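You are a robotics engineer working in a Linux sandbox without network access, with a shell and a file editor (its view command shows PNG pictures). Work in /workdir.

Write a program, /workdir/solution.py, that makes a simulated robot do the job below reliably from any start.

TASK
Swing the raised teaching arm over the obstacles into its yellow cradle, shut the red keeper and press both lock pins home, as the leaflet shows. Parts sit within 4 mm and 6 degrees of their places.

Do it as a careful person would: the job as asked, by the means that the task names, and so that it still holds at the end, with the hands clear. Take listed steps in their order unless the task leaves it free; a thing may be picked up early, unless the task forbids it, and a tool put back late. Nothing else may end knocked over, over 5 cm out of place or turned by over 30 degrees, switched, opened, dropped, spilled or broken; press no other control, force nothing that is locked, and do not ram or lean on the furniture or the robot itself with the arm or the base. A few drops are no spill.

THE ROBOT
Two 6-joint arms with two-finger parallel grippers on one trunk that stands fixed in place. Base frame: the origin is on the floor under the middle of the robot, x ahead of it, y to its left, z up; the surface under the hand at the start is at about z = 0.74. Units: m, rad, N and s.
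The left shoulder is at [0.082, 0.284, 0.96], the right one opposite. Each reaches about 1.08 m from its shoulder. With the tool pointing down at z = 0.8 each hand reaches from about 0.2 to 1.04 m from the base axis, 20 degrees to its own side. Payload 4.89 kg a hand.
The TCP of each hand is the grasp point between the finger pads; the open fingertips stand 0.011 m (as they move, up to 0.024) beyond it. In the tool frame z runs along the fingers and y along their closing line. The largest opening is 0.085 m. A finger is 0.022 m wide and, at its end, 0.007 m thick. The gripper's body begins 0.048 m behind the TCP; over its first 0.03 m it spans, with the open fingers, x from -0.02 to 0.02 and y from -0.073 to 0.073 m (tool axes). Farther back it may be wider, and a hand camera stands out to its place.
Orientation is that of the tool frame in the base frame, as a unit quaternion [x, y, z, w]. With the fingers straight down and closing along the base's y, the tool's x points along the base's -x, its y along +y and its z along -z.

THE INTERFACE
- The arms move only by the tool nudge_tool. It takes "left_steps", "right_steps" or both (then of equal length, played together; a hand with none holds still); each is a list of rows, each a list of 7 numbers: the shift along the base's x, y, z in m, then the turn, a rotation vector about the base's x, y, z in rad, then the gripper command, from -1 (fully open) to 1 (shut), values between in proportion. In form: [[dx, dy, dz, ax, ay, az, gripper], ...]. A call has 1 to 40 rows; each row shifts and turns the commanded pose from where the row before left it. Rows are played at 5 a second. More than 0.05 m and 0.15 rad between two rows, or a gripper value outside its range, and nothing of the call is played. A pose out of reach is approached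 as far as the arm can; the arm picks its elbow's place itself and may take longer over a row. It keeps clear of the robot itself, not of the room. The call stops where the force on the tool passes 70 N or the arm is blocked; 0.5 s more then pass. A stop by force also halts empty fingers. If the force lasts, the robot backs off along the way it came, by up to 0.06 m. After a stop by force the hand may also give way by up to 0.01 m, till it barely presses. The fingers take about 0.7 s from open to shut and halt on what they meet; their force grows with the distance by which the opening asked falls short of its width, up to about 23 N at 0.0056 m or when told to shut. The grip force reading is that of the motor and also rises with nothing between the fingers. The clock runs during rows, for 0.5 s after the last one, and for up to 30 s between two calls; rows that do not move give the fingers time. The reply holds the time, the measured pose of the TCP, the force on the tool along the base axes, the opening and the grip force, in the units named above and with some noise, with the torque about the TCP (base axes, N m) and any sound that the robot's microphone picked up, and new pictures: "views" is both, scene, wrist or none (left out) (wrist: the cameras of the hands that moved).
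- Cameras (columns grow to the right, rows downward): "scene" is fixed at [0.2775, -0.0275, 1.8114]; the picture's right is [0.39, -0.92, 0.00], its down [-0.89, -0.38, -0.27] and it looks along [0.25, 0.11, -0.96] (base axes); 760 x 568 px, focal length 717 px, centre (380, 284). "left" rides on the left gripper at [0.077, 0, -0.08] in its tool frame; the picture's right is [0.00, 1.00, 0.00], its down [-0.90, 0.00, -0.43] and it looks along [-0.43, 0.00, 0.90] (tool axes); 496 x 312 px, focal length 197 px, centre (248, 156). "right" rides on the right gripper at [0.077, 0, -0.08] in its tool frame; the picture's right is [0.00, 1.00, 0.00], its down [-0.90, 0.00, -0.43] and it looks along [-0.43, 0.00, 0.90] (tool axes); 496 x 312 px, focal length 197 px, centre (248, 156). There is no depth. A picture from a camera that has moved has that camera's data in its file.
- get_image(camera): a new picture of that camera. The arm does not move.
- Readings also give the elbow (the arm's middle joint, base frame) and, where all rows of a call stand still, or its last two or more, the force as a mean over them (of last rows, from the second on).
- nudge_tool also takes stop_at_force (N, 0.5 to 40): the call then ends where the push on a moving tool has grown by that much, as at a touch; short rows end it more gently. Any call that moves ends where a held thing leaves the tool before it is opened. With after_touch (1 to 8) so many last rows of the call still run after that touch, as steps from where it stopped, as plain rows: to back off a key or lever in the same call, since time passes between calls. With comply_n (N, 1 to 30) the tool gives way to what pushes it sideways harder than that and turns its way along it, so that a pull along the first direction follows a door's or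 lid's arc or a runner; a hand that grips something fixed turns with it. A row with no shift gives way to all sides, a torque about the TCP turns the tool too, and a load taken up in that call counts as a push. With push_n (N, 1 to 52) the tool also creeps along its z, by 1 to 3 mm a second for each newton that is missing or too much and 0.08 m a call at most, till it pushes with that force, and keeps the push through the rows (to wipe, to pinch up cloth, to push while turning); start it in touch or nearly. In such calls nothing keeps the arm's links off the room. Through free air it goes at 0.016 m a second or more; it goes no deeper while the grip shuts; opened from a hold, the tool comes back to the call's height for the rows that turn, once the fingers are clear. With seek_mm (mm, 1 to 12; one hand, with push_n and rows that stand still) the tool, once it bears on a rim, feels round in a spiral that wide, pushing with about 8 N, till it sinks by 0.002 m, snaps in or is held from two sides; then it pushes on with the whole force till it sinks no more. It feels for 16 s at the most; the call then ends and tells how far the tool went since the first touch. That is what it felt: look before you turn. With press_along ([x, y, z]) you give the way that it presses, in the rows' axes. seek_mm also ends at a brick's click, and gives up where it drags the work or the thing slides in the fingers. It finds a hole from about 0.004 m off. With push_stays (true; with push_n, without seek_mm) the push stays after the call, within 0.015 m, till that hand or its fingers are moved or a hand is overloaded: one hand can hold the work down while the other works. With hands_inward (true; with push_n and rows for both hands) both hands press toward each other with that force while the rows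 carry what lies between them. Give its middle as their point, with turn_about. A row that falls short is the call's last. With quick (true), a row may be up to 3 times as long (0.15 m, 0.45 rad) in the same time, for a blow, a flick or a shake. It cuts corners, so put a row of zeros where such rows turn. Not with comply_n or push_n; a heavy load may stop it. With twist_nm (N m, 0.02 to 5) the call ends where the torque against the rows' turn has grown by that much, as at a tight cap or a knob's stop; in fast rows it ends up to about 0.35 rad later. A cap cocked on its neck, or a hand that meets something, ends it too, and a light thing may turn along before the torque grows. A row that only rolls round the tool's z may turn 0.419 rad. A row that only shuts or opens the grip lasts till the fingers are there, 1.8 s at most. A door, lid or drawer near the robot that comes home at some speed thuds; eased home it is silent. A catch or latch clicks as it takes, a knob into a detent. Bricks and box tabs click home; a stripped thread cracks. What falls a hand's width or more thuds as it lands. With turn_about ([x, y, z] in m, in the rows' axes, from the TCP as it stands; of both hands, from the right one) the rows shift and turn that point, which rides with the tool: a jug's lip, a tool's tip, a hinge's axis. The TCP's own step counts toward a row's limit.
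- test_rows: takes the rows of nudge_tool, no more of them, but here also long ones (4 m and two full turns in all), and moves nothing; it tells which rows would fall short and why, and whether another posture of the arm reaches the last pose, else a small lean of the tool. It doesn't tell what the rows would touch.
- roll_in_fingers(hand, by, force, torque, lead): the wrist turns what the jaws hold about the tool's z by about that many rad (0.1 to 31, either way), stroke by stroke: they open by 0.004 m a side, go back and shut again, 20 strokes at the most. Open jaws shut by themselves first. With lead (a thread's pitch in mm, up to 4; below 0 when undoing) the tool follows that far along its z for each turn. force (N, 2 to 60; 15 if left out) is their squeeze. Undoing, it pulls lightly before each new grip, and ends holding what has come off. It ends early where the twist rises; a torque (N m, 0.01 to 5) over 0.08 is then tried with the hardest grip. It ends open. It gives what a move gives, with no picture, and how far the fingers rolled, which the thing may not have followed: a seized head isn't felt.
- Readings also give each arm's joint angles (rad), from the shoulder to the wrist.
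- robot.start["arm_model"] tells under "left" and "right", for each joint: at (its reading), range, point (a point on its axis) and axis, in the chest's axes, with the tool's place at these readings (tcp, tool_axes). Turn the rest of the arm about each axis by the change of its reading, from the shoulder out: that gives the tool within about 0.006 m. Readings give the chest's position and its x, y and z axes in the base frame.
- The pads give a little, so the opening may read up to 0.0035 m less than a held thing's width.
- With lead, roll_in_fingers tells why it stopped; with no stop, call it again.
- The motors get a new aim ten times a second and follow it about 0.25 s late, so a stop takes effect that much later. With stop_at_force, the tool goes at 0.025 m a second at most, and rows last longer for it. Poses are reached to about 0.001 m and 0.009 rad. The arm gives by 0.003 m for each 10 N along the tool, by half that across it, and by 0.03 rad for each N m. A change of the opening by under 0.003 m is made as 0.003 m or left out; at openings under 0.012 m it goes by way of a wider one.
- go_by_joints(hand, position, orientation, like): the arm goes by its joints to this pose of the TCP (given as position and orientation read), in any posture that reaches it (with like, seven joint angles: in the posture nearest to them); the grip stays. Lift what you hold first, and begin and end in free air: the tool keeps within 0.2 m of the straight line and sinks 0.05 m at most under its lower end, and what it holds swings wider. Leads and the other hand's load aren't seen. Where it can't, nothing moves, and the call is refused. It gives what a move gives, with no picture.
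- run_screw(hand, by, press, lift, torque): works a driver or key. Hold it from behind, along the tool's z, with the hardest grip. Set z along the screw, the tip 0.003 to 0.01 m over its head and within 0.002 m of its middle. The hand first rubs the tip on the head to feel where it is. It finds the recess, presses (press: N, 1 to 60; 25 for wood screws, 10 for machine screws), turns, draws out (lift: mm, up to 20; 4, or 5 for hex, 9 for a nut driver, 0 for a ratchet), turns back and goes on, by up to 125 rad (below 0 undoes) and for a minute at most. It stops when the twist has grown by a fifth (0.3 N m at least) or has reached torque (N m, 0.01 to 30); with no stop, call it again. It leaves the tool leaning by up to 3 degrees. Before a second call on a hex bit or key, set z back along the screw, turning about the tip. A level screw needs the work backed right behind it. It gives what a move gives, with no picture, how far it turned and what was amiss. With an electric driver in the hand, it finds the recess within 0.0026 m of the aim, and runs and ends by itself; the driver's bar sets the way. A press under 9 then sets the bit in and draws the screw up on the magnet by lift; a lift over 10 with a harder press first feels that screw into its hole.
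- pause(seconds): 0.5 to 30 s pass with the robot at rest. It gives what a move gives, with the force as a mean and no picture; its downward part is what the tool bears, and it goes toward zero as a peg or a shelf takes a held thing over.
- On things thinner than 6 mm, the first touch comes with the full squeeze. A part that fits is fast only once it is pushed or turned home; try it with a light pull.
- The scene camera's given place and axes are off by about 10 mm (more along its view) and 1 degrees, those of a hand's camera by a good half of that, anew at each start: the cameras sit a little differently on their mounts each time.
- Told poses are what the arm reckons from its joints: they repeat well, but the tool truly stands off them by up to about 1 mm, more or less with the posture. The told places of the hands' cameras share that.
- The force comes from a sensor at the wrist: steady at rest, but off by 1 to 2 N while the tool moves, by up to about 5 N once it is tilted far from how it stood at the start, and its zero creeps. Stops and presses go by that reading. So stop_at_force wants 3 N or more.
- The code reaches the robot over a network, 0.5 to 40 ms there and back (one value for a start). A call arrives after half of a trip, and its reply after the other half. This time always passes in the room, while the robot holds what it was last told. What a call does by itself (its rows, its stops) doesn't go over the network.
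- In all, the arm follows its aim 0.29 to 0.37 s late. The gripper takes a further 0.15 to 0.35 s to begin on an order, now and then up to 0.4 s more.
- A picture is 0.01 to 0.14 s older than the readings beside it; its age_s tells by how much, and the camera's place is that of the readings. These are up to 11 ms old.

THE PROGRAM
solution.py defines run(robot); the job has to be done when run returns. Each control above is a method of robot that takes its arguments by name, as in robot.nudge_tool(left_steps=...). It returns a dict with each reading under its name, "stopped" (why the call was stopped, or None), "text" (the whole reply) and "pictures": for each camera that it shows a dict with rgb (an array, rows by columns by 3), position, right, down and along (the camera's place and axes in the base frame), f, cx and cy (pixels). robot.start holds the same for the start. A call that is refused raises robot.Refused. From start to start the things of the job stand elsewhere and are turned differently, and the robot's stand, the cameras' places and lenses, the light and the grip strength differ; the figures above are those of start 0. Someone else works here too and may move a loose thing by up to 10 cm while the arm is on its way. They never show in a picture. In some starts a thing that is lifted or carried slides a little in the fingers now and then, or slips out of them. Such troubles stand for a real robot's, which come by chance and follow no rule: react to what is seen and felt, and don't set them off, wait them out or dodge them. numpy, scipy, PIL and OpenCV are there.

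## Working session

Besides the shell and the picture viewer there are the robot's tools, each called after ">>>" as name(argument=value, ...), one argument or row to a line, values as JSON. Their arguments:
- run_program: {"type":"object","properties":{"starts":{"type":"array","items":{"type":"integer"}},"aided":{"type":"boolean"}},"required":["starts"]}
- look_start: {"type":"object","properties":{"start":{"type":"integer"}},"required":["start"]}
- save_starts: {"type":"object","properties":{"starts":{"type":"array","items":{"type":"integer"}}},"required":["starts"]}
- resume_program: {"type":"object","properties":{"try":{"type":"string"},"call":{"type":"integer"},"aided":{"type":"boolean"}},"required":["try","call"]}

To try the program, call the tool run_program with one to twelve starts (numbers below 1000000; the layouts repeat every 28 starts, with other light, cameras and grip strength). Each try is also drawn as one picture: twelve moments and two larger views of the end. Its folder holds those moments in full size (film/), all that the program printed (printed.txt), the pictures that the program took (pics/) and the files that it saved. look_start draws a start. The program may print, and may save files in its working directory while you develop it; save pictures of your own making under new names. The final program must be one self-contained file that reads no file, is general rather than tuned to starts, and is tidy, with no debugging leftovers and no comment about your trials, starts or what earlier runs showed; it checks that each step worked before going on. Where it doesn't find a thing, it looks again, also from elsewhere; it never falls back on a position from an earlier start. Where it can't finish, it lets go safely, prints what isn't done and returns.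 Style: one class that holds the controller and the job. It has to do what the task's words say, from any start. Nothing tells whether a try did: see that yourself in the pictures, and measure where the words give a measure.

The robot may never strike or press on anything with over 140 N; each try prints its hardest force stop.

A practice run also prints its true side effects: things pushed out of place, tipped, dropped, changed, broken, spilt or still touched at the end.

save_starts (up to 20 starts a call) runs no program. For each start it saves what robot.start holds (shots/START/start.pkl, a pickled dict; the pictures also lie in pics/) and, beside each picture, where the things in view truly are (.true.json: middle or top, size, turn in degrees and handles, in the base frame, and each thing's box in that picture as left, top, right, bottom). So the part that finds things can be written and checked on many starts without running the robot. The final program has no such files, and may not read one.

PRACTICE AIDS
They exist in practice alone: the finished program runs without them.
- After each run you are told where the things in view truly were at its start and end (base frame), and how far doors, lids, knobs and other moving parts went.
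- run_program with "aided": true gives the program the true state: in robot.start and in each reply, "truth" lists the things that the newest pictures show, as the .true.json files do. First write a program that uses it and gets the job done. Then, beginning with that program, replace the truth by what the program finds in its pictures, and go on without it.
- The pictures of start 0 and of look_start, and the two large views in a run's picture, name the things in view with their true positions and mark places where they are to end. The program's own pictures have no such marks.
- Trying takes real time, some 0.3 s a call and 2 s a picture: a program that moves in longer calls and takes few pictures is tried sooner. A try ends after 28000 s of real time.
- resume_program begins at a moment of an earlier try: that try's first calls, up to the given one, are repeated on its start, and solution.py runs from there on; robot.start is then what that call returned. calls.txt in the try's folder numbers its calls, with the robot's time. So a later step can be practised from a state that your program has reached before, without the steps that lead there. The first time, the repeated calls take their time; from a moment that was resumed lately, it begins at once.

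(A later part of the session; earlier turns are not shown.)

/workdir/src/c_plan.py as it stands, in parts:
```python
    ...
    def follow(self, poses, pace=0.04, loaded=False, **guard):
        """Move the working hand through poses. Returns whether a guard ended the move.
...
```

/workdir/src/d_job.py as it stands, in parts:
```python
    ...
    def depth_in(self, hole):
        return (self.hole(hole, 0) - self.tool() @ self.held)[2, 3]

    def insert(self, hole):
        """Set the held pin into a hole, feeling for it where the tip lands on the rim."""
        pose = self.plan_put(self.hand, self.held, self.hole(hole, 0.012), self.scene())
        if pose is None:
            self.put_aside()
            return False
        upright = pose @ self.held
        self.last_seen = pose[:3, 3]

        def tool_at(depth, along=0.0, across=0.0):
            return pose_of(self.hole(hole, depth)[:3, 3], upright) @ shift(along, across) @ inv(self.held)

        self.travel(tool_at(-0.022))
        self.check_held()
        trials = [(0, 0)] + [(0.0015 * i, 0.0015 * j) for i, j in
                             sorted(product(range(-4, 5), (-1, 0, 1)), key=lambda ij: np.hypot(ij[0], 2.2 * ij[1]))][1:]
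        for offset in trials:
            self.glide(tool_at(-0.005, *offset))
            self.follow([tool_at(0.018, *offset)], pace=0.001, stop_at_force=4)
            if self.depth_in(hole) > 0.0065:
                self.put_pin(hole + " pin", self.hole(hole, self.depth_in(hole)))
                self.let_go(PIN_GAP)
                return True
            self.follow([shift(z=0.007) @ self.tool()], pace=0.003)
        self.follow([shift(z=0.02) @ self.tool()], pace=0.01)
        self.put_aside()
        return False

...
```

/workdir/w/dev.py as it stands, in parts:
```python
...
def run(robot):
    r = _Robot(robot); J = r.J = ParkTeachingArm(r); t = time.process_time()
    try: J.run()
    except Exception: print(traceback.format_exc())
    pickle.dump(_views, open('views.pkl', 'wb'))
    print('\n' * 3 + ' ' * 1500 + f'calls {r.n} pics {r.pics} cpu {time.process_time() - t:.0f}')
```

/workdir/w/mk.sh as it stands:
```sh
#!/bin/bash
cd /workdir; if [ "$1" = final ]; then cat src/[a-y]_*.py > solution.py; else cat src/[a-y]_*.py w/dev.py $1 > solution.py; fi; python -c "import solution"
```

```bash
cd /workdir && sed 's/stopped in row \([0-9]*\) ([a-z]* hand): the force on the tool changed by as m[a-z]*/STOP\1/; s/lean \[-*0.0, -*0.0\] //; s/, /,/g' runs/009_start0/printed.txt | grep -v '^   view' | head -230 | cut -c1-150
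```

```text
>> survey
   #1 2s l [520.1,250.2,1120.0] yaw 0.0 F [0.0,0.4,0.3] gap 85.1  [-160.0,16.0,28.0,-42.0,90.0]
   #4 5s r [519.5,-249.6,1120.1] yaw -0.0 F [-1.1,0.3,-0.8] gap 85.1  [-160.0,16.0,28.0,-42.0,90.0]
   #7 10s l [-266.2,420.0,359.8] yaw -0.0 F [-0.2,-0.2,0.6] gap 85.1  [None,None,28.0,-42.0,90.0]
   #8 12s r [-74.1,-162.4,269.2] yaw -0.0 F [-0.8,-0.7,-0.6] gap 85.1  [-160.0,16.0,28.0,-42.0,90.0]
 * fit_fixture q0.88  P[670.4,102.7,740.0] yaw-0.09 j[-160.65,16.14,27.63,-42.0,90.01] (0.1s)
   #11 18s r [-40.1,-114.8,169.7] yaw -70.0 F [-0.3,0.8,0.1] gap 85.1  [-160.0,16.0,28.0,-42.0,90.0]
 * fit_fixture q0.92  P[669.7,110.2,740.0] yaw0.03 j[-160.12,15.94,27.88,-42.0,89.98] (0.2s)
   #14 23s r [-69.8,-114.9,169.8] lean [-0.0,-20.0] yaw 0.0 F [-0.2,0.3,-0.9] gap 85.1  [-160.0,16.0,28.0,-42.0,90.0]
 * fit_fixture q0.92  P[670.1,110.2,740.0] yaw-0.04 j[-160.16,15.83,27.95,-42.0,89.86] (0.2s)
   #17 28s r [-41.0,-114.5,169.8] yaw 70.0 F [-0.8,-0.5,-0.4] gap 85.1  [-160.0,16.0,28.0,-42.0,90.0]
 * fit_fixture q0.93  P[670.0,110.0,740.1] yaw-0.06 j[-160.13,15.97,27.96,-42.0,89.85] (0.3s)
   #20 33s r [0.1,-400.7,299.4] yaw 0.0 F [-0.1,-0.2,-0.3] gap 85.1  [None,None,28.0,-42.0,90.0]
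 * fit_fixture q0.92  P[669.9,110.0,740.3] yaw0.01 j[-160.06,15.84,27.94,-42.0,89.97] (0.3s)
 * fit_fixture q0.92  P[669.9,110.0,740.4] yaw0.00 j[-160.09,15.84,27.94,-42.0,89.97] (0.2s)
   #23 38s r [-269.7,-580.0,359.9] yaw -0.0 F [0.1,0.5,-0.1] gap 85.1  [None,None,28.0,-42.0,None]
   #24 43s l [-77.2,-63.4,269.1] yaw -0.0 F [-0.6,-0.3,0.3] gap 85.1  [-160.0,16.0,28.0,-42.0,90.0]
 * fit_fixture q0.87  P[667.5,108.0,740.0] yaw0.08 j[-160.11,16.07,28.12,-41.98,89.35] (0.1s)
   #27 48s l [-39.5,-115.4,169.7] yaw -70.0 F [-1.1,0.0,0.9] gap 85.1  [-160.0,16.0,28.0,-42.0,90.0]
 * fit_fixture q0.89  P[670.2,109.9,740.0] yaw-0.04 j[-159.95,16.01,28.06,-41.69,89.84] (0.2s)
   #30 53s l [-70.1,-114.8,169.6] lean [-0.0,-20.0] yaw 0.0 F [-1.0,-0.1,-0.2] gap 85.1  [-160.0,16.0,28.0,-42.0,90.0]
 * fit_fixture q0.90  P[670.1,110.2,740.0] yaw0.05 j[-159.99,15.84,28.11,-41.46,89.79] (0.2s)
   #33 58s l [-40.6,-115.6,169.9] yaw 70.0 F [-0.4,-0.3,1.0] gap 85.1  [-160.0,16.0,28.0,-42.0,90.0]
 * fit_fixture q0.90  P[670.0,110.4,740.0] yaw0.07 j[-159.92,15.87,28.07,-41.19,89.84] (0.3s)
   #36 64s l [-0.2,260.4,299.5] yaw 0.0 F [-0.6,-0.5,0.6] gap 85.1  [-160.0,16.0,28.0,-42.0,None]
 * fit_fixture q0.90  P[670.0,110.4,740.0] yaw0.07 j[-159.98,15.88,28.08,-41.69,89.84] (0.3s)
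 * fit_fixture q0.89  P[670.0,110.4,740.0] yaw0.07 j[-159.97,15.82,28.0,-41.3,89.92] (0.2s)
 * spot_bystanders [('leaflet',[164.0,-83.0]),('cylinder',[-168.0,-110.0]),('cone',[-180.0,9.0]),('pillar',[-170.0,126.0]),('tape',[249.0,-483.0]),('h
 * spot_pin_heads [[-48.0,-393.4,33.8],[28.8,407.9,34.4]] true [([29.0,407.6,23.0],0),([-48.0,-393.4,23.0],0)] (0.0s)
>> swing
 * plan_pick ('right',[0.0,0.0,0.0,-0.0]) (0.1s)
 * plan_pick ('left',[-0.0,0.0,0.0,15.0]) (0.1s)
>> drive 0 0.0
   #39 69s l [-0.2,260.4,299.5] yaw 0.0 F [-0.5,-0.5,0.6] gap 55.2  [-160.0,16.0,28.0,-42.0,None]
   #40 73s l [-44.6,120.1,212.3] lean [1.0,0.0] yaw -70.0 F [-1.1,-0.1,0.9] gap 55.2  [-160.0,16.0,28.0,-42.0,90.0]
   #41 75s l [-44.2,121.2,188.4] lean [1.0,1.0] yaw -70.0 F [-0.2,-0.5,1.1] gap 55.2  [-160.0,16.0,28.0,-42.0,90.0]
   #42 76s l [-44.2,121.0,177.8] lean [2.0,1.0] yaw -70.0 F [-0.2,-0.3,0.9] gap 55.2  [-160.0,16.0,28.0,-42.0,90.0]
   #43 78s l [-44.1,120.9,172.6] lean [2.0,1.0] yaw -70.0 F [-0.3,-0.8,0.8] gap 55.2  [-160.0,16.0,28.0,-42.0,90.0]
   #44 79s l [-44.4,121.4,172.5] lean [2.0,1.0] yaw -70.0 F [0.1,-0.4,0.5] gap 32.0  [-159.9,16.0,28.0,-42.0,90.0]
   #45 82s l [-91.2,92.6,171.5] lean [1.0,1.0] yaw -45.0 F [2.7,0.6,1.5] gap 32.0  [-135.4,15.6,27.9,-42.1,90.0]
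   #46 84s l [-124.2,37.7,171.6] lean [1.0,2.0] yaw -17.0 F [1.1,3.0,0.9] gap 32.0  [-107.0,15.6,27.9,-42.2,90.0]
   #47 86s l [-127.2,-27.1,171.7] lean [-0.0,2.0] yaw 12.0 F [-2.5,3.1,0.7] gap 32.0  [-78.2,15.6,27.9,-42.2,90.0]
   #48 88s l [-98.2,-84.9,172.2] lean [-1.0,2.0] yaw 41.0 F [-1.9,2.1,0.5] gap 32.0  [-49.4,15.8,27.9,-42.3,90.0]
   #49 90s l [-54.0,-118.4,172.5] lean [-2.0,1.0] yaw 66.0 F [-3.3,1.2,0.8] gap 32.0  [-24.7,15.9,27.9,-42.4,90.0]
   #50 92s l [-0.3,-129.9,172.8] lean [-2.0,0.0] yaw 90.0 F [-4.8,-1.4,0.5] gap 32.0  [-0.3,16.0,28.0,-42.4,90.0]
   #51 92s l [0.6,-129.8,173.1] lean [-2.0,0.0] yaw 90.0 F [-3.4,-2.9,0.4] gap 32.0  [0.1,16.1,28.0,-42.4,90.0]
   #52 93s l [0.9,-129.7,173.2] lean [-2.0,0.0] yaw 90.0 F [-2.6,-3.3,0.4] gap 32.0  [0.2,16.1,28.0,-42.5,90.0]
   #53 95s l [1.2,-129.9,173.2] lean [-2.0,0.0] yaw 90.0 F [-0.4,-0.1,0.5] gap 55.7  [0.3,16.1,28.0,-42.5,90.0]
   #54 97s l [0.5,-127.5,217.9] lean [-2.0,0.0] yaw 90.0 F [-0.6,0.2,-0.1] gap 55.7  [0.3,16.1,28.0,-42.5,90.0]
>> measure 0
   #55 99s l [0.7,-173.6,288.0] yaw 90.0 F [-0.6,-0.2,0.1] gap 55.7  [0.3,16.1,28.0,-42.5,90.0]
   #58 104s l [24.7,-133.3,288.0] yaw 0.0 F [-0.8,-0.5,0.5] gap 55.7  [0.3,16.1,28.0,-42.5,90.0]
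 * fit_fixture q0.78  P[669.8,110.3,740.0] yaw0.07 j[0.28,15.9,27.63,-41.65,90.1] (0.2s)
 * fit_fixture q0.72 ['hand'] P[669.8,110.3,740.0] yaw0.07 j[0.28,15.9,27.63,-41.65,90.1] (0.0s)
 * fit_fixture q0.73 ['forearm'] P[669.8,110.3,740.0] yaw0.07 j[0.28,15.9,27.63,-41.65,90.1] (0.0s)
>> lower
>> drive 3 1.2
   #61 107s l [24.9,-133.2,287.9] yaw 0.0 F [-0.6,-0.3,0.4] gap 50.4  [0.3,16.1,28.0,-42.5,90.0]
   #62 112s l [1.9,-231.3,214.9] lean [-2.0,0.0] yaw -90.0 F [-0.6,-0.3,0.9] gap 50.4  [0.3,16.1,28.0,-42.5,90.0]
   #63 114s l [0.8,-231.5,191.1] lean [-2.0,0.0] yaw -90.0 F [-0.4,-0.2,0.7] gap 50.4  [0.3,16.1,28.0,-42.5,90.0]
   #64 115s l [1.2,-232.2,180.5] lean [-2.0,0.0] yaw -90.0 F [-0.8,0.0,1.0] gap 50.4  [0.3,16.1,28.0,-42.5,90.0]
   #65 117s l [1.9,-232.2,175.4] lean [-2.0,-0.0] yaw -90.0 F [-0.3,-0.4,0.7] gap 50.4  [0.3,16.1,28.0,-42.5,90.0]
   #66 118s l [1.9,-232.3,175.3] lean [-2.0,-0.0] yaw -90.0 F [-0.5,-0.6,1.0] gap 20.0  [0.3,16.1,27.9,-42.5,90.0]
   #67 120s l [1.5,-230.8,182.2] lean [-8.0,-0.0] yaw -90.0 F [-1.0,0.1,-1.0] gap 19.5  [0.3,16.0,27.9,-36.2,90.0]
   #68 121s l [0.8,-228.2,191.2] lean [-17.0,-0.0] yaw -90.0 F [0.1,-2.1,-2.2] gap 19.5  [0.1,16.0,28.0,-27.7,90.0]
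   #69 123s l [2.0,-223.8,200.1] lean [-25.0,-0.0] yaw -90.0 F [-1.2,-4.1,-1.0] gap 19.5  [0.4,16.0,28.0,-19.2,90.0]
   #70 124s l [1.2,-219.7,206.4] lean [-32.0,-0.0] yaw -90.0 F [0.3,-5.2,-1.2] gap 19.5  [0.2,16.1,28.0,-12.9,90.0]
   #71 125s l [1.5,-215.0,212.0] lean [-38.0,-0.0] yaw -90.0 F [0.2,-5.7,2.0] gap 19.5  [0.3,16.1,28.0,-6.6,90.0]
   #72 127s l [1.0,-210.0,216.9] lean [-45.0,-0.0] yaw -90.0 F [0.6,-5.8,0.9] gap 19.5  [0.2,16.2,28.0,-0.1,90.0]
   #73 128s l [0.6,-209.9,217.0] lean [-45.0,-0.0] yaw -90.0 F [0.5,-8.1,2.3] gap 19.5  [0.1,16.2,27.9,0.1,90.0]
   #74 128s l [1.4,-209.8,216.7] lean [-45.0,-0.0] yaw -90.0 F [-0.9,-9.8,4.3] gap 19.5  [0.3,16.2,27.7,0.3,90.0]
   #75 131s l [1.5,-209.8,216.6] lean [-45.0,-0.0] yaw -90.0 F [0.1,0.9,0.2] gap 50.4  [0.3,16.2,27.7,0.4,90.0]
   #76 132s l [1.0,-178.1,248.3] lean [-44.0,-0.0] yaw -90.0 F [0.0,0.8,0.0] gap 50.4  [0.3,16.2,27.7,0.4,90.0]
>> measure 3
   #77 135s l [-63.5,-214.8,308.4] yaw -90.0 F [-0.1,-0.3,0.2] gap 50.4  [0.3,16.2,27.7,0.4,90.0]
   #80 139s l [66.1,-174.0,308.3] lean [-25.0,-0.0] yaw -90.0 F [-0.1,0.4,0.8] gap 50.4  [0.3,16.2,27.7,0.4,90.0]
 * fit_fixture q0.84  P[669.7,110.7,739.9] yaw0.06 j[0.38,16.23,27.95,-0.78,90.23] (0.2s)
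 * fit_fixture q0.90 ['hand'] P[669.7,110.7,739.9] yaw0.06 j[0.38,16.23,27.95,-0.78,90.23] (0.0s)
 * fit_fixture q0.90 ['hand'] P[669.7,110.7,739.9] yaw0.06 j[0.38,16.23,27.95,-0.78,90.23] (0.0s)
>> lower
>> drive 2 0.0
   #83 142s l [66.2,-174.5,308.4] lean [-25.0,-0.0] yaw -90.0 F [-0.3,0.4,0.8] gap 55.2  [0.3,16.2,27.7,0.4,90.0]
   #84 144s l [0.6,-112.6,210.3] lean [-20.0,-0.0] yaw -90.0 F [0.2,0.4,0.5] gap 55.2  [0.3,16.2,27.7,0.4,90.0]
   #85 146s l [0.9,-121.4,188.4] lean [-20.0,-0.0] yaw -90.0 F [-0.4,0.4,1.2] gap 55.2  [0.3,16.2,27.7,0.4,90.0]
   #86 147s l [0.5,-124.8,177.6] lean [-20.0,-0.0] yaw -89.0 F [-0.1,0.6,0.6] gap 55.2  [0.3,16.2,27.7,0.4,90.0]
   #87 149s l [1.3,-127.1,172.9] lean [-20.0,0.0] yaw -90.0 F [-0.4,0.3,0.3] gap 55.2  [0.3,16.2,27.7,0.4,90.0]
   #88 151s l [1.3,-127.2,172.7] lean [-20.0,0.0] yaw -90.0 F [-0.9,0.5,0.8] gap 32.0  [0.4,16.2,27.6,0.3,90.0]
   #89 153s l [0.4,-127.8,169.7] lean [-16.0,-0.0] yaw -90.0 F [2.0,-4.6,4.2] gap 32.0  [-0.0,16.1,25.0,0.3,90.0]
   #90 154s l [0.3,-127.9,161.8] lean [-10.0,-0.0] yaw -90.0 F [-1.0,-3.6,3.9] gap 32.0  [-0.1,16.1,18.7,0.3,90.0]
   #91 156s l [0.1,-126.8,153.7] lean [-5.0,-0.0] yaw -90.0 F [-0.5,-3.8,2.4] gap 32.0  [-0.2,16.1,11.9,0.2,90.0]
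   #92 157s l [0.1,-125.6,148.7] lean [-1.0,-0.0] yaw -90.0 F [0.1,-5.6,0.7] gap 32.0  [-0.2,16.1,7.7,0.2,90.0]
   #93 158s l [-0.0,-124.2,144.0] lean [4.0,-0.0] yaw -90.0 F [-0.7,-4.7,1.2] gap 32.0  [-0.2,16.1,3.6,0.2,90.0]
   #94 159s l [0.1,-123.1,139.4] lean [8.0,-0.0] yaw -90.0 F [1.1,-4.8,1.5] gap 32.0  [-0.2,16.1,-0.4,0.1,90.0]
   #95 160s l [0.2,-123.0,139.2] lean [8.0,-0.0] yaw -90.0 F [1.3,-4.5,1.0] gap 32.0  [-0.2,16.1,-0.5,0.1,90.0]
   #96 161s l [0.2,-123.0,139.1] lean [8.0,-0.0] yaw -90.0 F [0.9,-5.4,1.1] gap 32.0  [-0.2,16.1,-0.6,0.1,90.0]
   #97 163s l [0.2,-123.0,139.1] lean [8.0,-0.0] yaw -90.0 F [-0.2,-0.2,1.1] gap 55.7  [-0.2,16.1,-0.6,0.0,90.0]
   #98 165s l [-0.1,-128.3,183.2] lean [8.0,-0.0] yaw -90.0 F [-0.4,-0.4,0.5] gap 55.7  [-0.2,16.1,-0.6,0.0,90.0]
>> measure 2
   #99 167s l [-64.8,-211.3,244.2] yaw -90.0 F [-0.5,0.0,0.6] gap 55.7  [-0.2,16.1,-0.6,0.0,90.0]
   #102 171s l [65.4,-170.1,245.5] lean [-25.0,-0.0] yaw -90.0 F [-0.6,0.5,0.8] gap 55.7  [-0.2,16.1,-0.6,0.0,90.0]
 * fit_fixture q0.88  P[669.9,110.7,739.8] yaw0.04 j[-0.15,16.11,-0.68,0.08,90.05] (0.2s)
 * fit_fixture q0.88 ['hand'] P[669.9,110.7,739.8] yaw0.04 j[-0.15,16.11,-0.68,0.08,90.05] (0.0s)
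 * fit_fixture q0.97 ['forearm'] P[669.9,110.7,739.8] yaw0.04 j[-0.15,16.11,-0.68,0.08,90.05] (0.0s)
>> lower
>> drive 1 0.2648389177783915
   #105 175s l [-0.0,-129.0,178.4] lean [8.0,-0.0] yaw -90.0 F [0.0,-0.4,1.2] gap 55.7  [-0.2,16.1,-0.6,0.0,90.0]
   #106 177s l [-0.1,-125.2,153.9] lean [9.0,-0.0] yaw -90.0 F [-0.2,-0.4,1.0] gap 55.7  [-0.2,16.1,-0.6,0.0,90.0]
   #107 179s l [-0.1,-123.9,143.9] lean [9.0,-0.0] yaw -90.0 F [-0.1,-0.3,0.7] gap 55.7  [-0.2,16.1,-0.6,0.0,90.0]
   #108 180s l [0.1,-122.9,139.0] lean [8.0,-0.0] yaw -90.0 F [-0.4,-0.1,1.2] gap 55.7  [-0.2,16.1,-0.6,0.0,90.0]
   #109 182s l [-0.0,-123.0,139.0] lean [8.0,-0.0] yaw -90.0 F [-0.4,-0.4,1.2] gap 32.0  [-0.1,16.1,-0.7,0.0,90.0]
   #110 183s l [0.2,-124.5,134.8] lean [11.0,0.0] yaw -90.0 F [-0.6,-0.1,4.8] gap 32.0  [-0.1,14.5,-1.0,-0.0,90.0]
   #111 185s l [0.3,-128.5,126.4] lean [14.0,0.0] yaw -90.0 F [1.1,1.9,4.0] gap 32.0  [-0.0,10.8,-1.1,-0.1,90.0]
   #112 186s l [0.4,-131.6,119.1] lean [17.0,0.0] yaw -90.0 F [-2.1,0.8,4.9] gap 32.0  [-0.0,7.4,-1.1,-0.1,90.0]
   #113 188s l [0.3,-133.4,113.5] lean [20.0,0.0] yaw -90.0 F [-0.5,0.5,3.1] gap 32.0  [0.0,5.0,-1.1,-0.2,90.0]
   #114 189s l [0.5,-134.8,108.2] lean [22.0,0.0] yaw -90.0 F [0.2,1.4,4.1] gap 32.0  [0.0,2.8,-1.2,-0.2,90.0]
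   #115 190s l [0.2,-136.3,103.4] lean [24.0,0.0] yaw -90.0 F [1.2,2.5,4.5] gap 32.0  [-0.0,0.7,-1.2,-0.1,90.0]
   #116 191s l [0.2,-136.3,103.2] lean [24.0,-0.0] yaw -90.0 F [0.0,3.5,6.8] gap 32.0  [-0.0,0.7,-1.2,0.0,90.0]
   #117 192s l [0.2,-136.4,103.2] lean [24.0,0.0] yaw -90.0 F [-0.3,3.5,6.9] gap 32.0  [-0.0,0.6,-1.1,0.1,90.0]
   #118 194s l [0.1,-136.4,103.1] lean [24.0,0.0] yaw -90.0 F [-0.1,-0.8,1.2] gap 55.7  [-0.0,0.6,-1.1,0.1,90.0]
   #119 196s l [-0.1,-154.9,144.0] lean [24.0,-0.0] yaw -90.0 F [-0.4,-0.6,0.5] gap 55.7  [-0.0,0.6,-1.1,0.1,90.0]
>> measure 1
   #120 199s l [-64.1,-217.5,189.7] yaw -90.0 F [-0.2,-0.1,0.9] gap 55.7  [-0.0,0.6,-1.1,0.1,90.0]
   #123 203s l [64.7,-217.3,188.5] yaw -90.0 F [-0.4,-0.1,0.8] gap 55.7  [-0.0,0.6,-1.1,0.1,90.0]
 * fit_fixture q0.92  P[670.0,110.8,740.0] yaw0.01 j[0.02,0.51,-1.41,1.03,90.22] (0.2s)
 * fit_fixture q0.92 ['hand'] P[670.0,110.8,740.0] yaw0.01 j[0.02,0.51,-1.41,1.03,90.22] (0.0s)
 * fit_fixture q0.95 ['forearm'] P[670.0,110.8,740.0] yaw0.01 j[0.02,0.51,-1.41,1.03,90.22] (0.0s)
>> shut_keeper
>> drive 4 -2.5
   #126 205s l [64.6,-217.4,188.3] yaw -90.0 F [-0.5,-0.2,1.1] gap 36.5  [-0.0,0.6,-1.1,0.1,90.0]
   #127 212s l [36.6,-193.6,163.7] yaw 90.0 F [-0.1,-0.4,1.0] gap 36.5  [-0.0,0.6,-1.1,0.1,90.0]
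   #128 214s l [36.3,-194.1,138.8] yaw 90.0 F [-0.6,-0.5,0.9] gap 36.5  [-0.0,0.6,-1.1,0.1,90.0]
   #129 216s l [36.2,-194.6,127.8] yaw 90.0 F [-0.7,0.0,1.0] gap 36.5  [-0.0,0.6,-1.1,0.1,90.0]
   #130 217s l [35.4,-195.0,121.9] yaw 90.0 F [-0.4,0.0,1.4] gap 36.5  [-0.0,0.6,-1.1,0.1,90.0]
   #131 219s l [35.4,-194.9,122.1] yaw 90.0 F [-0.9,0.0,2.6] gap 17.6  [-0.0,0.6,-1.1,0.1,91.5]
   #132 221s l [42.6,-195.7,122.1] yaw 78.0 F [-3.1,0.7,0.8] gap 17.6  [-0.0,0.6,-1.1,0.1,79.4]
   #133 222s l [51.8,-198.8,122.1] yaw 62.0 F [-4.3,3.7,2.2] gap 17.6  [-0.0,0.6,-1.1,0.1,62.8]
   #134 224s l [59.8,-204.2,122.1] yaw 46.0 F [-3.5,3.4,1.3] gap 17.6  [-0.0,0.6,-1.1,0.1,46.8]
   #135 225s l [65.6,-211.6,122.0] yaw 30.0 F [0.5,2.8,1.6] gap 17.6  [-0.0,0.6,-1.1,0.1,30.9]
   #136 226s l [69.4,-220.4,122.2] yaw 13.0 F [1.0,4.1,0.8] gap 17.6  [-0.0,0.6,-1.1,0.1,14.4]
   #137 228s l [70.1,-229.1,122.2] yaw -2.0 F [0.5,5.7,1.0] gap 17.6  [-0.0,0.6,-1.1,0.1,-0.0]
   #138 229s l [70.1,-229.1,122.2] yaw -2.0 F [0.7,5.9,1.1] gap 17.6  [-0.0,0.6,-1.1,0.1,-0.0]
   #139 230s l [70.1,-229.1,122.2] yaw -2.0 F [0.5,6.0,1.1] gap 17.6  [-0.0,0.6,-1.1,0.1,-0.0]
   #140 232s l [70.1,-229.0,122.2] yaw -2.0 F [-0.6,0.4,0.8] gap 36.5  [-0.0,0.6,-1.1,0.1,-0.0]
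   #141 234s l [70.1,-229.3,167.7] yaw -2.0 F [-0.5,-0.1,0.3] gap 36.5  [-0.0,0.6,-1.1,0.1,-0.0]
>> measure 4
   #142 236s l [25.3,-192.1,189.6] yaw -0.0 F [0.0,-0.3,0.4] gap 36.5  [-0.0,0.6,-1.1,0.1,-0.0]
   #145 241s l [68.2,-180.3,189.1] yaw -60.0 F [-0.4,-0.9,0.9] gap 36.5  [-0.0,0.6,-1.1,0.1,-0.0]
 * fit_fixture q0.81  P[669.7,110.5,740.0] yaw-0.00 j[-0.01,0.73,-1.56,0.99,0.08] (0.2s)
 * fit_fixture q0.70 ['hand'] P[669.7,110.5,740.0] yaw-0.00 j[-0.01,0.73,-1.56,0.99,0.08] (0.0s)
 * fit_fixture q0.86 ['keeper'] P[669.7,110.5,740.0] yaw-0.00 j[-0.01,0.73,-1.56,0.99,0.08] (0.0s)
>> lock turntable
>> pick loose pin 1 turntable
 * plan_pick ('left',[-0.0,0.0,0.0,15.0]) (0.1s)
>> inspect loose pin 1
   #148 247s l [-13.9,353.2,124.7] yaw -60.0 F [-0.6,-0.4,1.1] gap 36.5  [-0.0,0.6,None,None,None]
   #151 251s l [97.7,418.6,124.1] yaw -60.0 F [-0.4,0.1,0.8] gap 36.5  [-0.0,None,None,None,None]
 * spot_pin_heads [[28.7,408.2,35.5]] true [([29.3,407.5,23.0],0),([-47.7,-393.5,23.0],0)] (0.0s)
 * fit_pin loose pin 1 q0.97 [29.2,408.0,33.7] axis[0.0,0.0,1.0] moved[0.4,-0.2,-1.8] (0.0s)
 * plan_pick ('left',[-0.0,0.0,0.0,15.0]) (0.1s)
   #154 253s l [97.7,418.6,124.1] yaw -60.0 F [-0.5,-0.2,1.0] gap 30.4  [-0.0,None,None,None,None]
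   #155 257s l [28.9,407.8,86.2] yaw 15.0 F [-0.4,-0.4,0.8] gap 30.4  [-0.0,None,None,None,None] ([-0.0,-0.0,63.0],0)
 * fit_pin loose pin 1 q1.00 [28.8,407.4,33.7] axis[0.0,0.0,1.0] moved[-0.3,-0.6,0.0] (0.0s)
   #158 260s l [29.8,407.3,64.1] yaw 15.0 F [-0.1,0.2,1.0] gap 30.4  [-0.0,None,None,None,None] ([0.0,0.0,41.0],0)
   #159 262s l [28.5,407.7,54.7] yaw 15.0 F [-0.4,0.0,1.4] gap 30.4  [-0.0,None,None,None,None] ([-1.0,-0.0,32.0],0)
   #160 263s l [28.9,407.0,49.2] yaw 15.0 F [-0.3,0.1,1.3] gap 30.4  [-0.0,None,None,None,None] ([-1.0,0.0,26.0],0)
   #161 265s l [28.9,407.0,49.2] yaw 15.0 F [-0.3,0.0,1.2] gap 17.9  [-0.0,None,None,None,None] ([-0.0,-1.0,26.0],0)
   #162 266s l [29.0,407.1,91.2] yaw 15.0 F [-0.2,-0.1,0.1] gap 17.9  [-0.0,None,None,None,None] ([-0.0,-1.0,26.0],0)
>> insert turntable
   #163 270s l [-55.9,0.0,106.8] yaw -15.0 F [-0.5,0.0,0.7] gap 17.9  [-0.0,0.6,-1.1,0.1,-0.0] ([-0.0,-0.0,27.0],0)
 * fit_pin held q1.00 [-55.8,0.0,91.3] axis[0.0,0.0,1.0] moved[-0.0,-0.1,-0.0] (0.0s)
 * fit_fixture q0.88 ('plate','turntable','keeper') P[670.0,110.2,740.1] yaw-0.00 j[-0.01,0.73,-1.56,0.99,0.08] (0.0s)
   #166 273s l [-55.9,0.3,96.2] yaw -15.0 F [-0.2,-0.4,0.8] gap 17.9  [-0.0,0.6,-1.1,0.1,-0.0] ([-1.0,-0.0,26.0],0)
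   #167 274s l [-56.0,0.3,92.3] yaw -15.0 F [-0.5,-0.5,1.2] gap 17.9  [-0.0,0.6,-1.1,0.1,-0.0] ([-1.0,-0.0,26.0],0)
   #168 275s l [-56.1,0.4,89.4] yaw -15.0 F [-0.6,-0.4,0.9] gap 17.9  [-0.0,0.6,-1.1,0.1,-0.0] ([-1.0,-0.0,26.0],1)
   #169 279s l [-56.3,-0.0,77.9] yaw -15.0 F [-0.7,0.2,1.7] gap 17.9 STOP15 [-0.0,0.6,-1.1,0.1,-0.0] ([-0.0,-0.0,26.0],1)
 * depth_in 6.6 (0.0s)
 * depth_in 6.6 (0.0s)
   #170 280s l [-56.3,-0.0,77.9] yaw -15.0 F [-0.6,0.2,1.0] gap 29.6  [-0.0,0.6,-1.1,0.1,-0.0] ([-3.0,-2.0,25.0],8)
   #171 281s l [-56.4,-0.0,113.8] yaw -15.0 F [0.0,-0.5,0.7] gap 29.6  [-0.0,0.6,-1.1,0.1,-0.0] ([-3.0,-2.0,61.0],8)
>> press turntable
   #172 283s l [-56.4,0.1,120.4] yaw -15.0 F [-0.7,-0.1,0.4] gap 29.6  [-0.0,0.6,-1.1,0.1,-0.0] ([-3.0,-1.0,68.0],8)
   #173 285s l [-56.5,0.1,120.4] yaw -15.0 F [-0.9,-0.2,0.4] gap 0.0  [-0.0,0.6,-1.1,0.1,-0.0] ([-3.0,-1.0,68.0],8)
   #174 286s l [-55.7,0.3,102.3] yaw -15.0 F [-0.4,-0.6,0.6] gap 0.0  [-0.0,0.6,-1.1,0.1,-0.0] ([-2.0,-2.0,49.0],8)
   #175 291s l [-55.7,-0.0,92.6] yaw -15.0 F [0.0,0.0,2.1] gap 0.0 STOP23 [0.3,0.6,-1.1,0.2,-0.0] ([-1.0,-0.0,48.0],2)
   #176 293s l [-55.7,-0.0,113.8] yaw -15.0 F [-0.6,0.0,0.1] gap 0.0  [0.3,0.6,-1.1,0.2,-0.0] ([-0.0,-0.0,69.0],2)
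   #177 294s l [-55.7,0.1,114.9] yaw -15.0 F [-0.3,-0.2,0.2] gap 30.1  [0.3,0.6,-1.1,0.2,-0.0]
   #178 297s l [-31.1,65.3,133.6] yaw 0.0 F [-0.4,-0.5,1.1] gap 30.1  [0.3,0.6,-1.1,0.2,-0.0]
   #181 301s l [-90.6,-55.7,138.3] lean [-12.0,-22.0] yaw -30.0 F [-0.5,0.5,-0.5] gap 30.1  [0.3,0.6,-1.1,0.2,-0.0]
 * fit_pin turntable pin q0.97 [-55.6,-0.3,56.1] axis[0.0,0.0,1.0] moved[0.4,-0.3,0.4] (0.0s)
>> lock turntable
>> press turntable
   #184 305s l [-56.2,0.3,119.0] yaw -15.0 F [-0.2,-0.1,0.6] gap 30.1  [0.3,0.6,-1.1,0.2,-0.0]
   #185 307s l [-56.2,0.3,119.0] yaw -15.0 F [-0.1,-0.1,0.7] gap 0.0  [0.3,0.6,-1.1,0.2,-0.0]
   #186 308s l [-55.9,0.3,103.6] yaw -15.0 F [-0.2,-0.4,0.6] gap 0.0  [0.3,0.6,-1.1,0.2,-0.0] ([-1.0,0.0,59.0],2)
   #187 315s l [-55.5,-0.0,84.4] yaw -15.0 F [-0.2,0.4,0.8] gap 0.0 STOP31 [0.3,0.6,-1.1,0.2,-0.0] ([1.0,-0.0,47.0],1) heard: snap
   #188 317s l [-56.1,0.3,114.6] yaw -15.0 F [0.3,0.1,0.5] gap 0.0  [0.3,0.6,-1.1,0.2,-0.0]
   #189 318s l [-56.1,0.3,114.6] yaw -15.0 F [0.2,-0.1,0.6] gap 30.1  [0.3,0.6,-1.1,0.2,-0.0]
   #190 321s l [-31.5,64.5,133.1] yaw -0.0 F [0.0,-0.1,1.0] gap 30.1  [0.3,0.6,-1.1,0.2,-0.0]
   #193 325s l [-90.6,-54.8,137.4] lean [-12.0,-22.0] yaw -30.0 F [-0.7,0.2,-0.6] gap 30.1  [0.3,0.6,-1.1,0.2,-0.0]
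 * fit_pin turntable pin q0.95 [-56.5,0.2,48.6] axis[0.0,0.0,1.0] moved[-0.5,0.2,0.6] (0.0s)
>> lock keeper
>> pick loose pin 0 keeper
 * plan_pick ('right',[0.0,0.0,0.0,-0.0]) (0.1s)
>> inspect loose pin 0
   #196 331s l [-270.6,418.7,359.0] yaw -0.0 F [0.2,-0.6,1.1] gap 30.1 
   #197 335s r [-23.0,-392.3,122.7] yaw -0.0 F [-0.4,-0.1,-0.4] gap 85.1  [0.3,0.6,-1.1,0.2,-0.0]
   #200 339s r [-28.7,-329.8,126.2] lean [-12.0,-22.0] yaw -29.0 F [-0.4,-1.2,-1.8] gap 85.1  [0.3,0.6,-1.1,0.2,-0.0]
 * spot_pin_heads [[-47.9,-392.7,33.5]] true [([-55.9,0.0,36.6],1),([-47.9,-393.0,22.6],0)] (0.0s)
 * fit_pin loose pin 0 q1.00 [-48.3,-392.2,33.7] axis[0.0,0.0,1.0] moved[-0.4,0.4,0.2] (0.0s)
 * plan_pick ('right',[0.0,0.0,0.0,-0.0]) (0.1s)
   #203 342s r [-28.6,-329.8,126.3] lean [-12.0,-22.0] yaw -29.0 F [-0.2,-1.1,-1.5] gap 30.1  [0.3,0.6,-1.1,0.2,-0.0]
   #204 345s r [-49.2,-391.7,85.6] yaw -0.0 F [-0.1,-0.3,-0.3] gap 30.1  [0.3,0.6,-1.1,0.2,-0.0] ([-1.0,-2.0,63.0],0)
 * fit_pin loose pin 0 q0.98 [-48.4,-392.3,33.7] axis[0.0,0.0,1.0] moved[-0.1,-0.1,0.0] (0.0s)
   #207 348s r [-47.4,-392.4,64.1] yaw 0.0 F [0.1,0.1,-0.7] gap 30.1  [0.3,0.6,-1.1,0.2,-0.0] ([1.0,-1.0,42.0],0)
   #208 350s r [-48.4,-392.9,54.6] yaw 0.0 F [0.1,-0.8,-0.7] gap 30.1  [0.3,0.6,-1.1,0.2,-0.0] ([-0.0,-0.0,32.0],0)
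   #209 351s r [-48.5,-392.0,50.1] yaw 0.0 F [-0.4,-0.6,-1.4] gap 30.1  [0.3,0.6,-1.1,0.2,-0.0] ([-1.0,-1.0,28.0],0)
   #210 353s r [-48.5,-392.0,50.2] yaw 0.0 F [-0.2,-0.1,-0.9] gap 17.9  [0.3,0.6,-1.1,0.2,-0.0] ([-1.0,-0.0,28.0],1)
   #211 354s r [-49.1,-392.7,91.7] lean [1.0,0.0] yaw 0.0 F [-1.1,-0.5,-0.5] gap 17.9  [0.3,0.6,-1.1,0.2,-0.0] ([-0.0,0.0,27.0],1)
>> insert keeper
   #212 358s r [-21.5,-228.4,164.1] yaw 15.0 F [-0.3,-0.4,-1.2] gap 17.9  [0.3,0.6,-1.1,0.2,-0.0] ([-1.0,0.0,27.0],2)
 * fit_pin held q0.94 [-21.5,-228.1,147.7] axis[0.0,0.01,1.0] moved[0.1,0.4,0.1] (0.0s)
 * fit_fixture q0.96 ('plate','turntable','keeper') P[670.1,110.2,740.2] yaw0.00 j[-0.01,0.73,-1.56,0.99,0.08] (0.0s)
   #215 360s r [-22.0,-228.7,153.4] yaw 15.0 F [-0.3,-0.8,-1.2] gap 17.9  [0.3,0.6,-1.1,0.2,-0.0] ([-1.0,0.0,28.0],1)
   #216 361s r [-21.8,-228.8,149.7] yaw 15.0 F [0.4,-0.4,-0.6] gap 17.9  [0.3,0.6,-1.1,0.2,-0.0] ([-1.0,0.0,28.0],2)
   #217 362s r [-22.6,-228.4,146.6] yaw 15.0 F [0.6,-0.3,-1.0] gap 17.9  [0.3,0.6,-1.1,0.2,-0.0] ([-1.0,0.0,28.0],2)
   #218 366s r [-22.8,-228.6,134.9] yaw 15.0 F [0.2,-0.5,-0.5] gap 17.9 STOP15 [0.3,0.6,-1.1,0.2,-0.0] ([-1.0,0.0,27.0],1)
 * depth_in 6.8 (0.0s)
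 * depth_in 6.8 (0.0s)
   #219 367s r [-22.8,-228.6,134.9] yaw 15.0 F [0.0,-0.7,-0.9] gap 29.6  [0.3,0.6,-1.1,0.2,-0.0] ([1.0,3.0,26.0],8)
   #220 368s r [-23.1,-228.9,171.0] yaw 15.0 F [-0.2,-0.4,-0.9] gap 29.6  [0.3,0.6,-1.1,0.2,-0.0] ([0.0,3.0,62.0],8)
```

View /workdir/runs/009_start0/film.png

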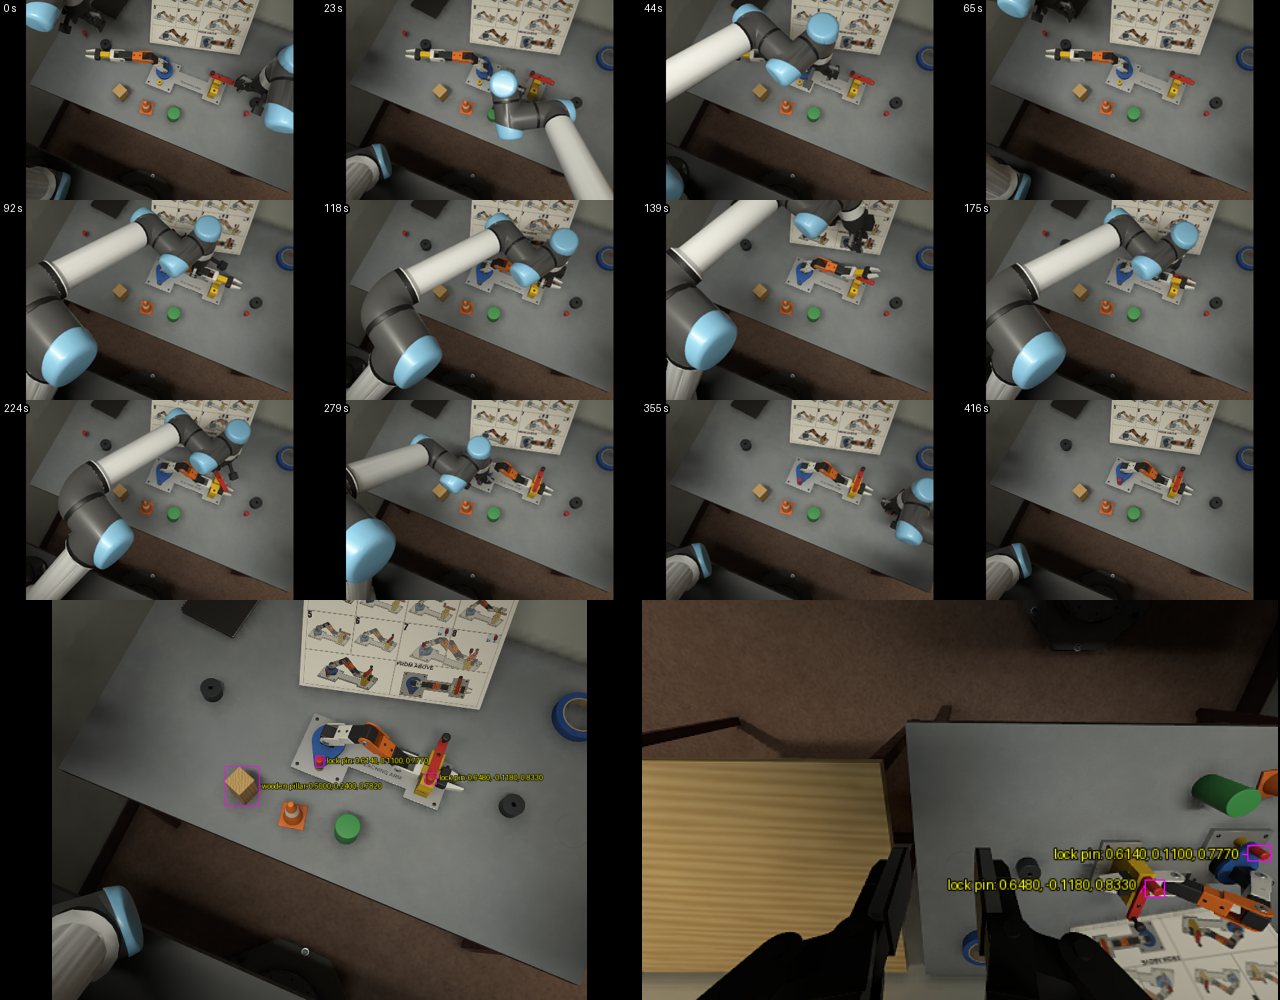

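```bash
cd /workdir && python - <<'E'
s=open('src/d_job.py').read()
a='''            if self.depth_in(hole) > 0.0065:
'''
b='''            if self.depth_in(hole) > 0.005:
                depths = np.linspace(self.depth_in(hole), 0.018, 24)
                circling = 0.0008 * np.array([(np.cos(angle), np.sin(angle)) for angle in range(23)] + [(0, 0)])
                self.follow([tool_at(depth, *(offset + aside)) for depth, aside in zip(depths, circling)],
                            stop_at_force=12)
'''
assert a in s; s=s.replace(a,b); open('src/d_job.py','w').write(s)
E
sed -i "s/' ' \* 1500/' ' * 2500/" w/dev.py; w/mk.sh
cat > w/log.py <<'E'
import sys,re,glob
for d in sys.argv[1:]:
  for f in sorted(glob.glob(f'/workdir/runs/{d}*/printed.txt')):
    out=[]
    for l in open(f):
        l=l.rstrip()
        if l.startswith('>>'):
            w=l[3:].split()
            if w[0]=='drive': out.append('D'+w[1])
            elif w[0] in('pick','insert','press','put_aside','search_pins','recover','survey'): out.append(w[0])
        elif m:=re.match(r' \* fit_fixture q([\d.]+)',l):
            if float(m[1])<0.62: out.append('q'+m[1])
        elif m:=re.match(r' \* fit_pin (.*) q([\d.]+).*moved(\[.*\])',l):
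            if float(m[2])<0.85 and 'loose' not in m[1] or (m[1]=='held' and max(map(abs,eval(m[3])))>0.7): out.append(f'<{m[1]} {m[2]} {m[3]}>')
        elif m:=re.match(r' \* depth_in (\S+)',l):
            if out[-1]!='d'+m[1]: out.append('d'+m[1])
        elif l.startswith('   #'):
            if 'heard' in l: out.append('!'+l.split('heard:')[1].strip()[:20]+l.split()[0])
            if 'stopped' in l and 'changed by' not in l: out.append('STOP'+l.split()[0]+l.split('hand)')[-1][:40])
        elif l.strip() and not l.startswith((' *','   view')): out.append('|'+l.strip()[:150])
    print(f.split('/')[-2],*out)
E
cat > w/cut.sh <<'E'
#!/bin/bash
# cut.sh rundir from to : log lines between call numbers
awk -v a=$2 -v b=$3 '/^   #/{n=substr($1,2)+0} n>=a&&n<=b' /workdir/runs/$1/printed.txt | sed 's/stopped in row \([0-9]*\) ([a-z]* hand): the force on the tool changed by as m[a-z]*/STOP\1/; s/lean \[-*0.0, -*0.0\] //; s/, /,/g; s/\.0\([],]\)/\1/g; s/ (0.0s)//; s/^ *//' | cut -c1-${4:-170}
E
chmod +x w/cut.sh
```

```text
(no output)
```

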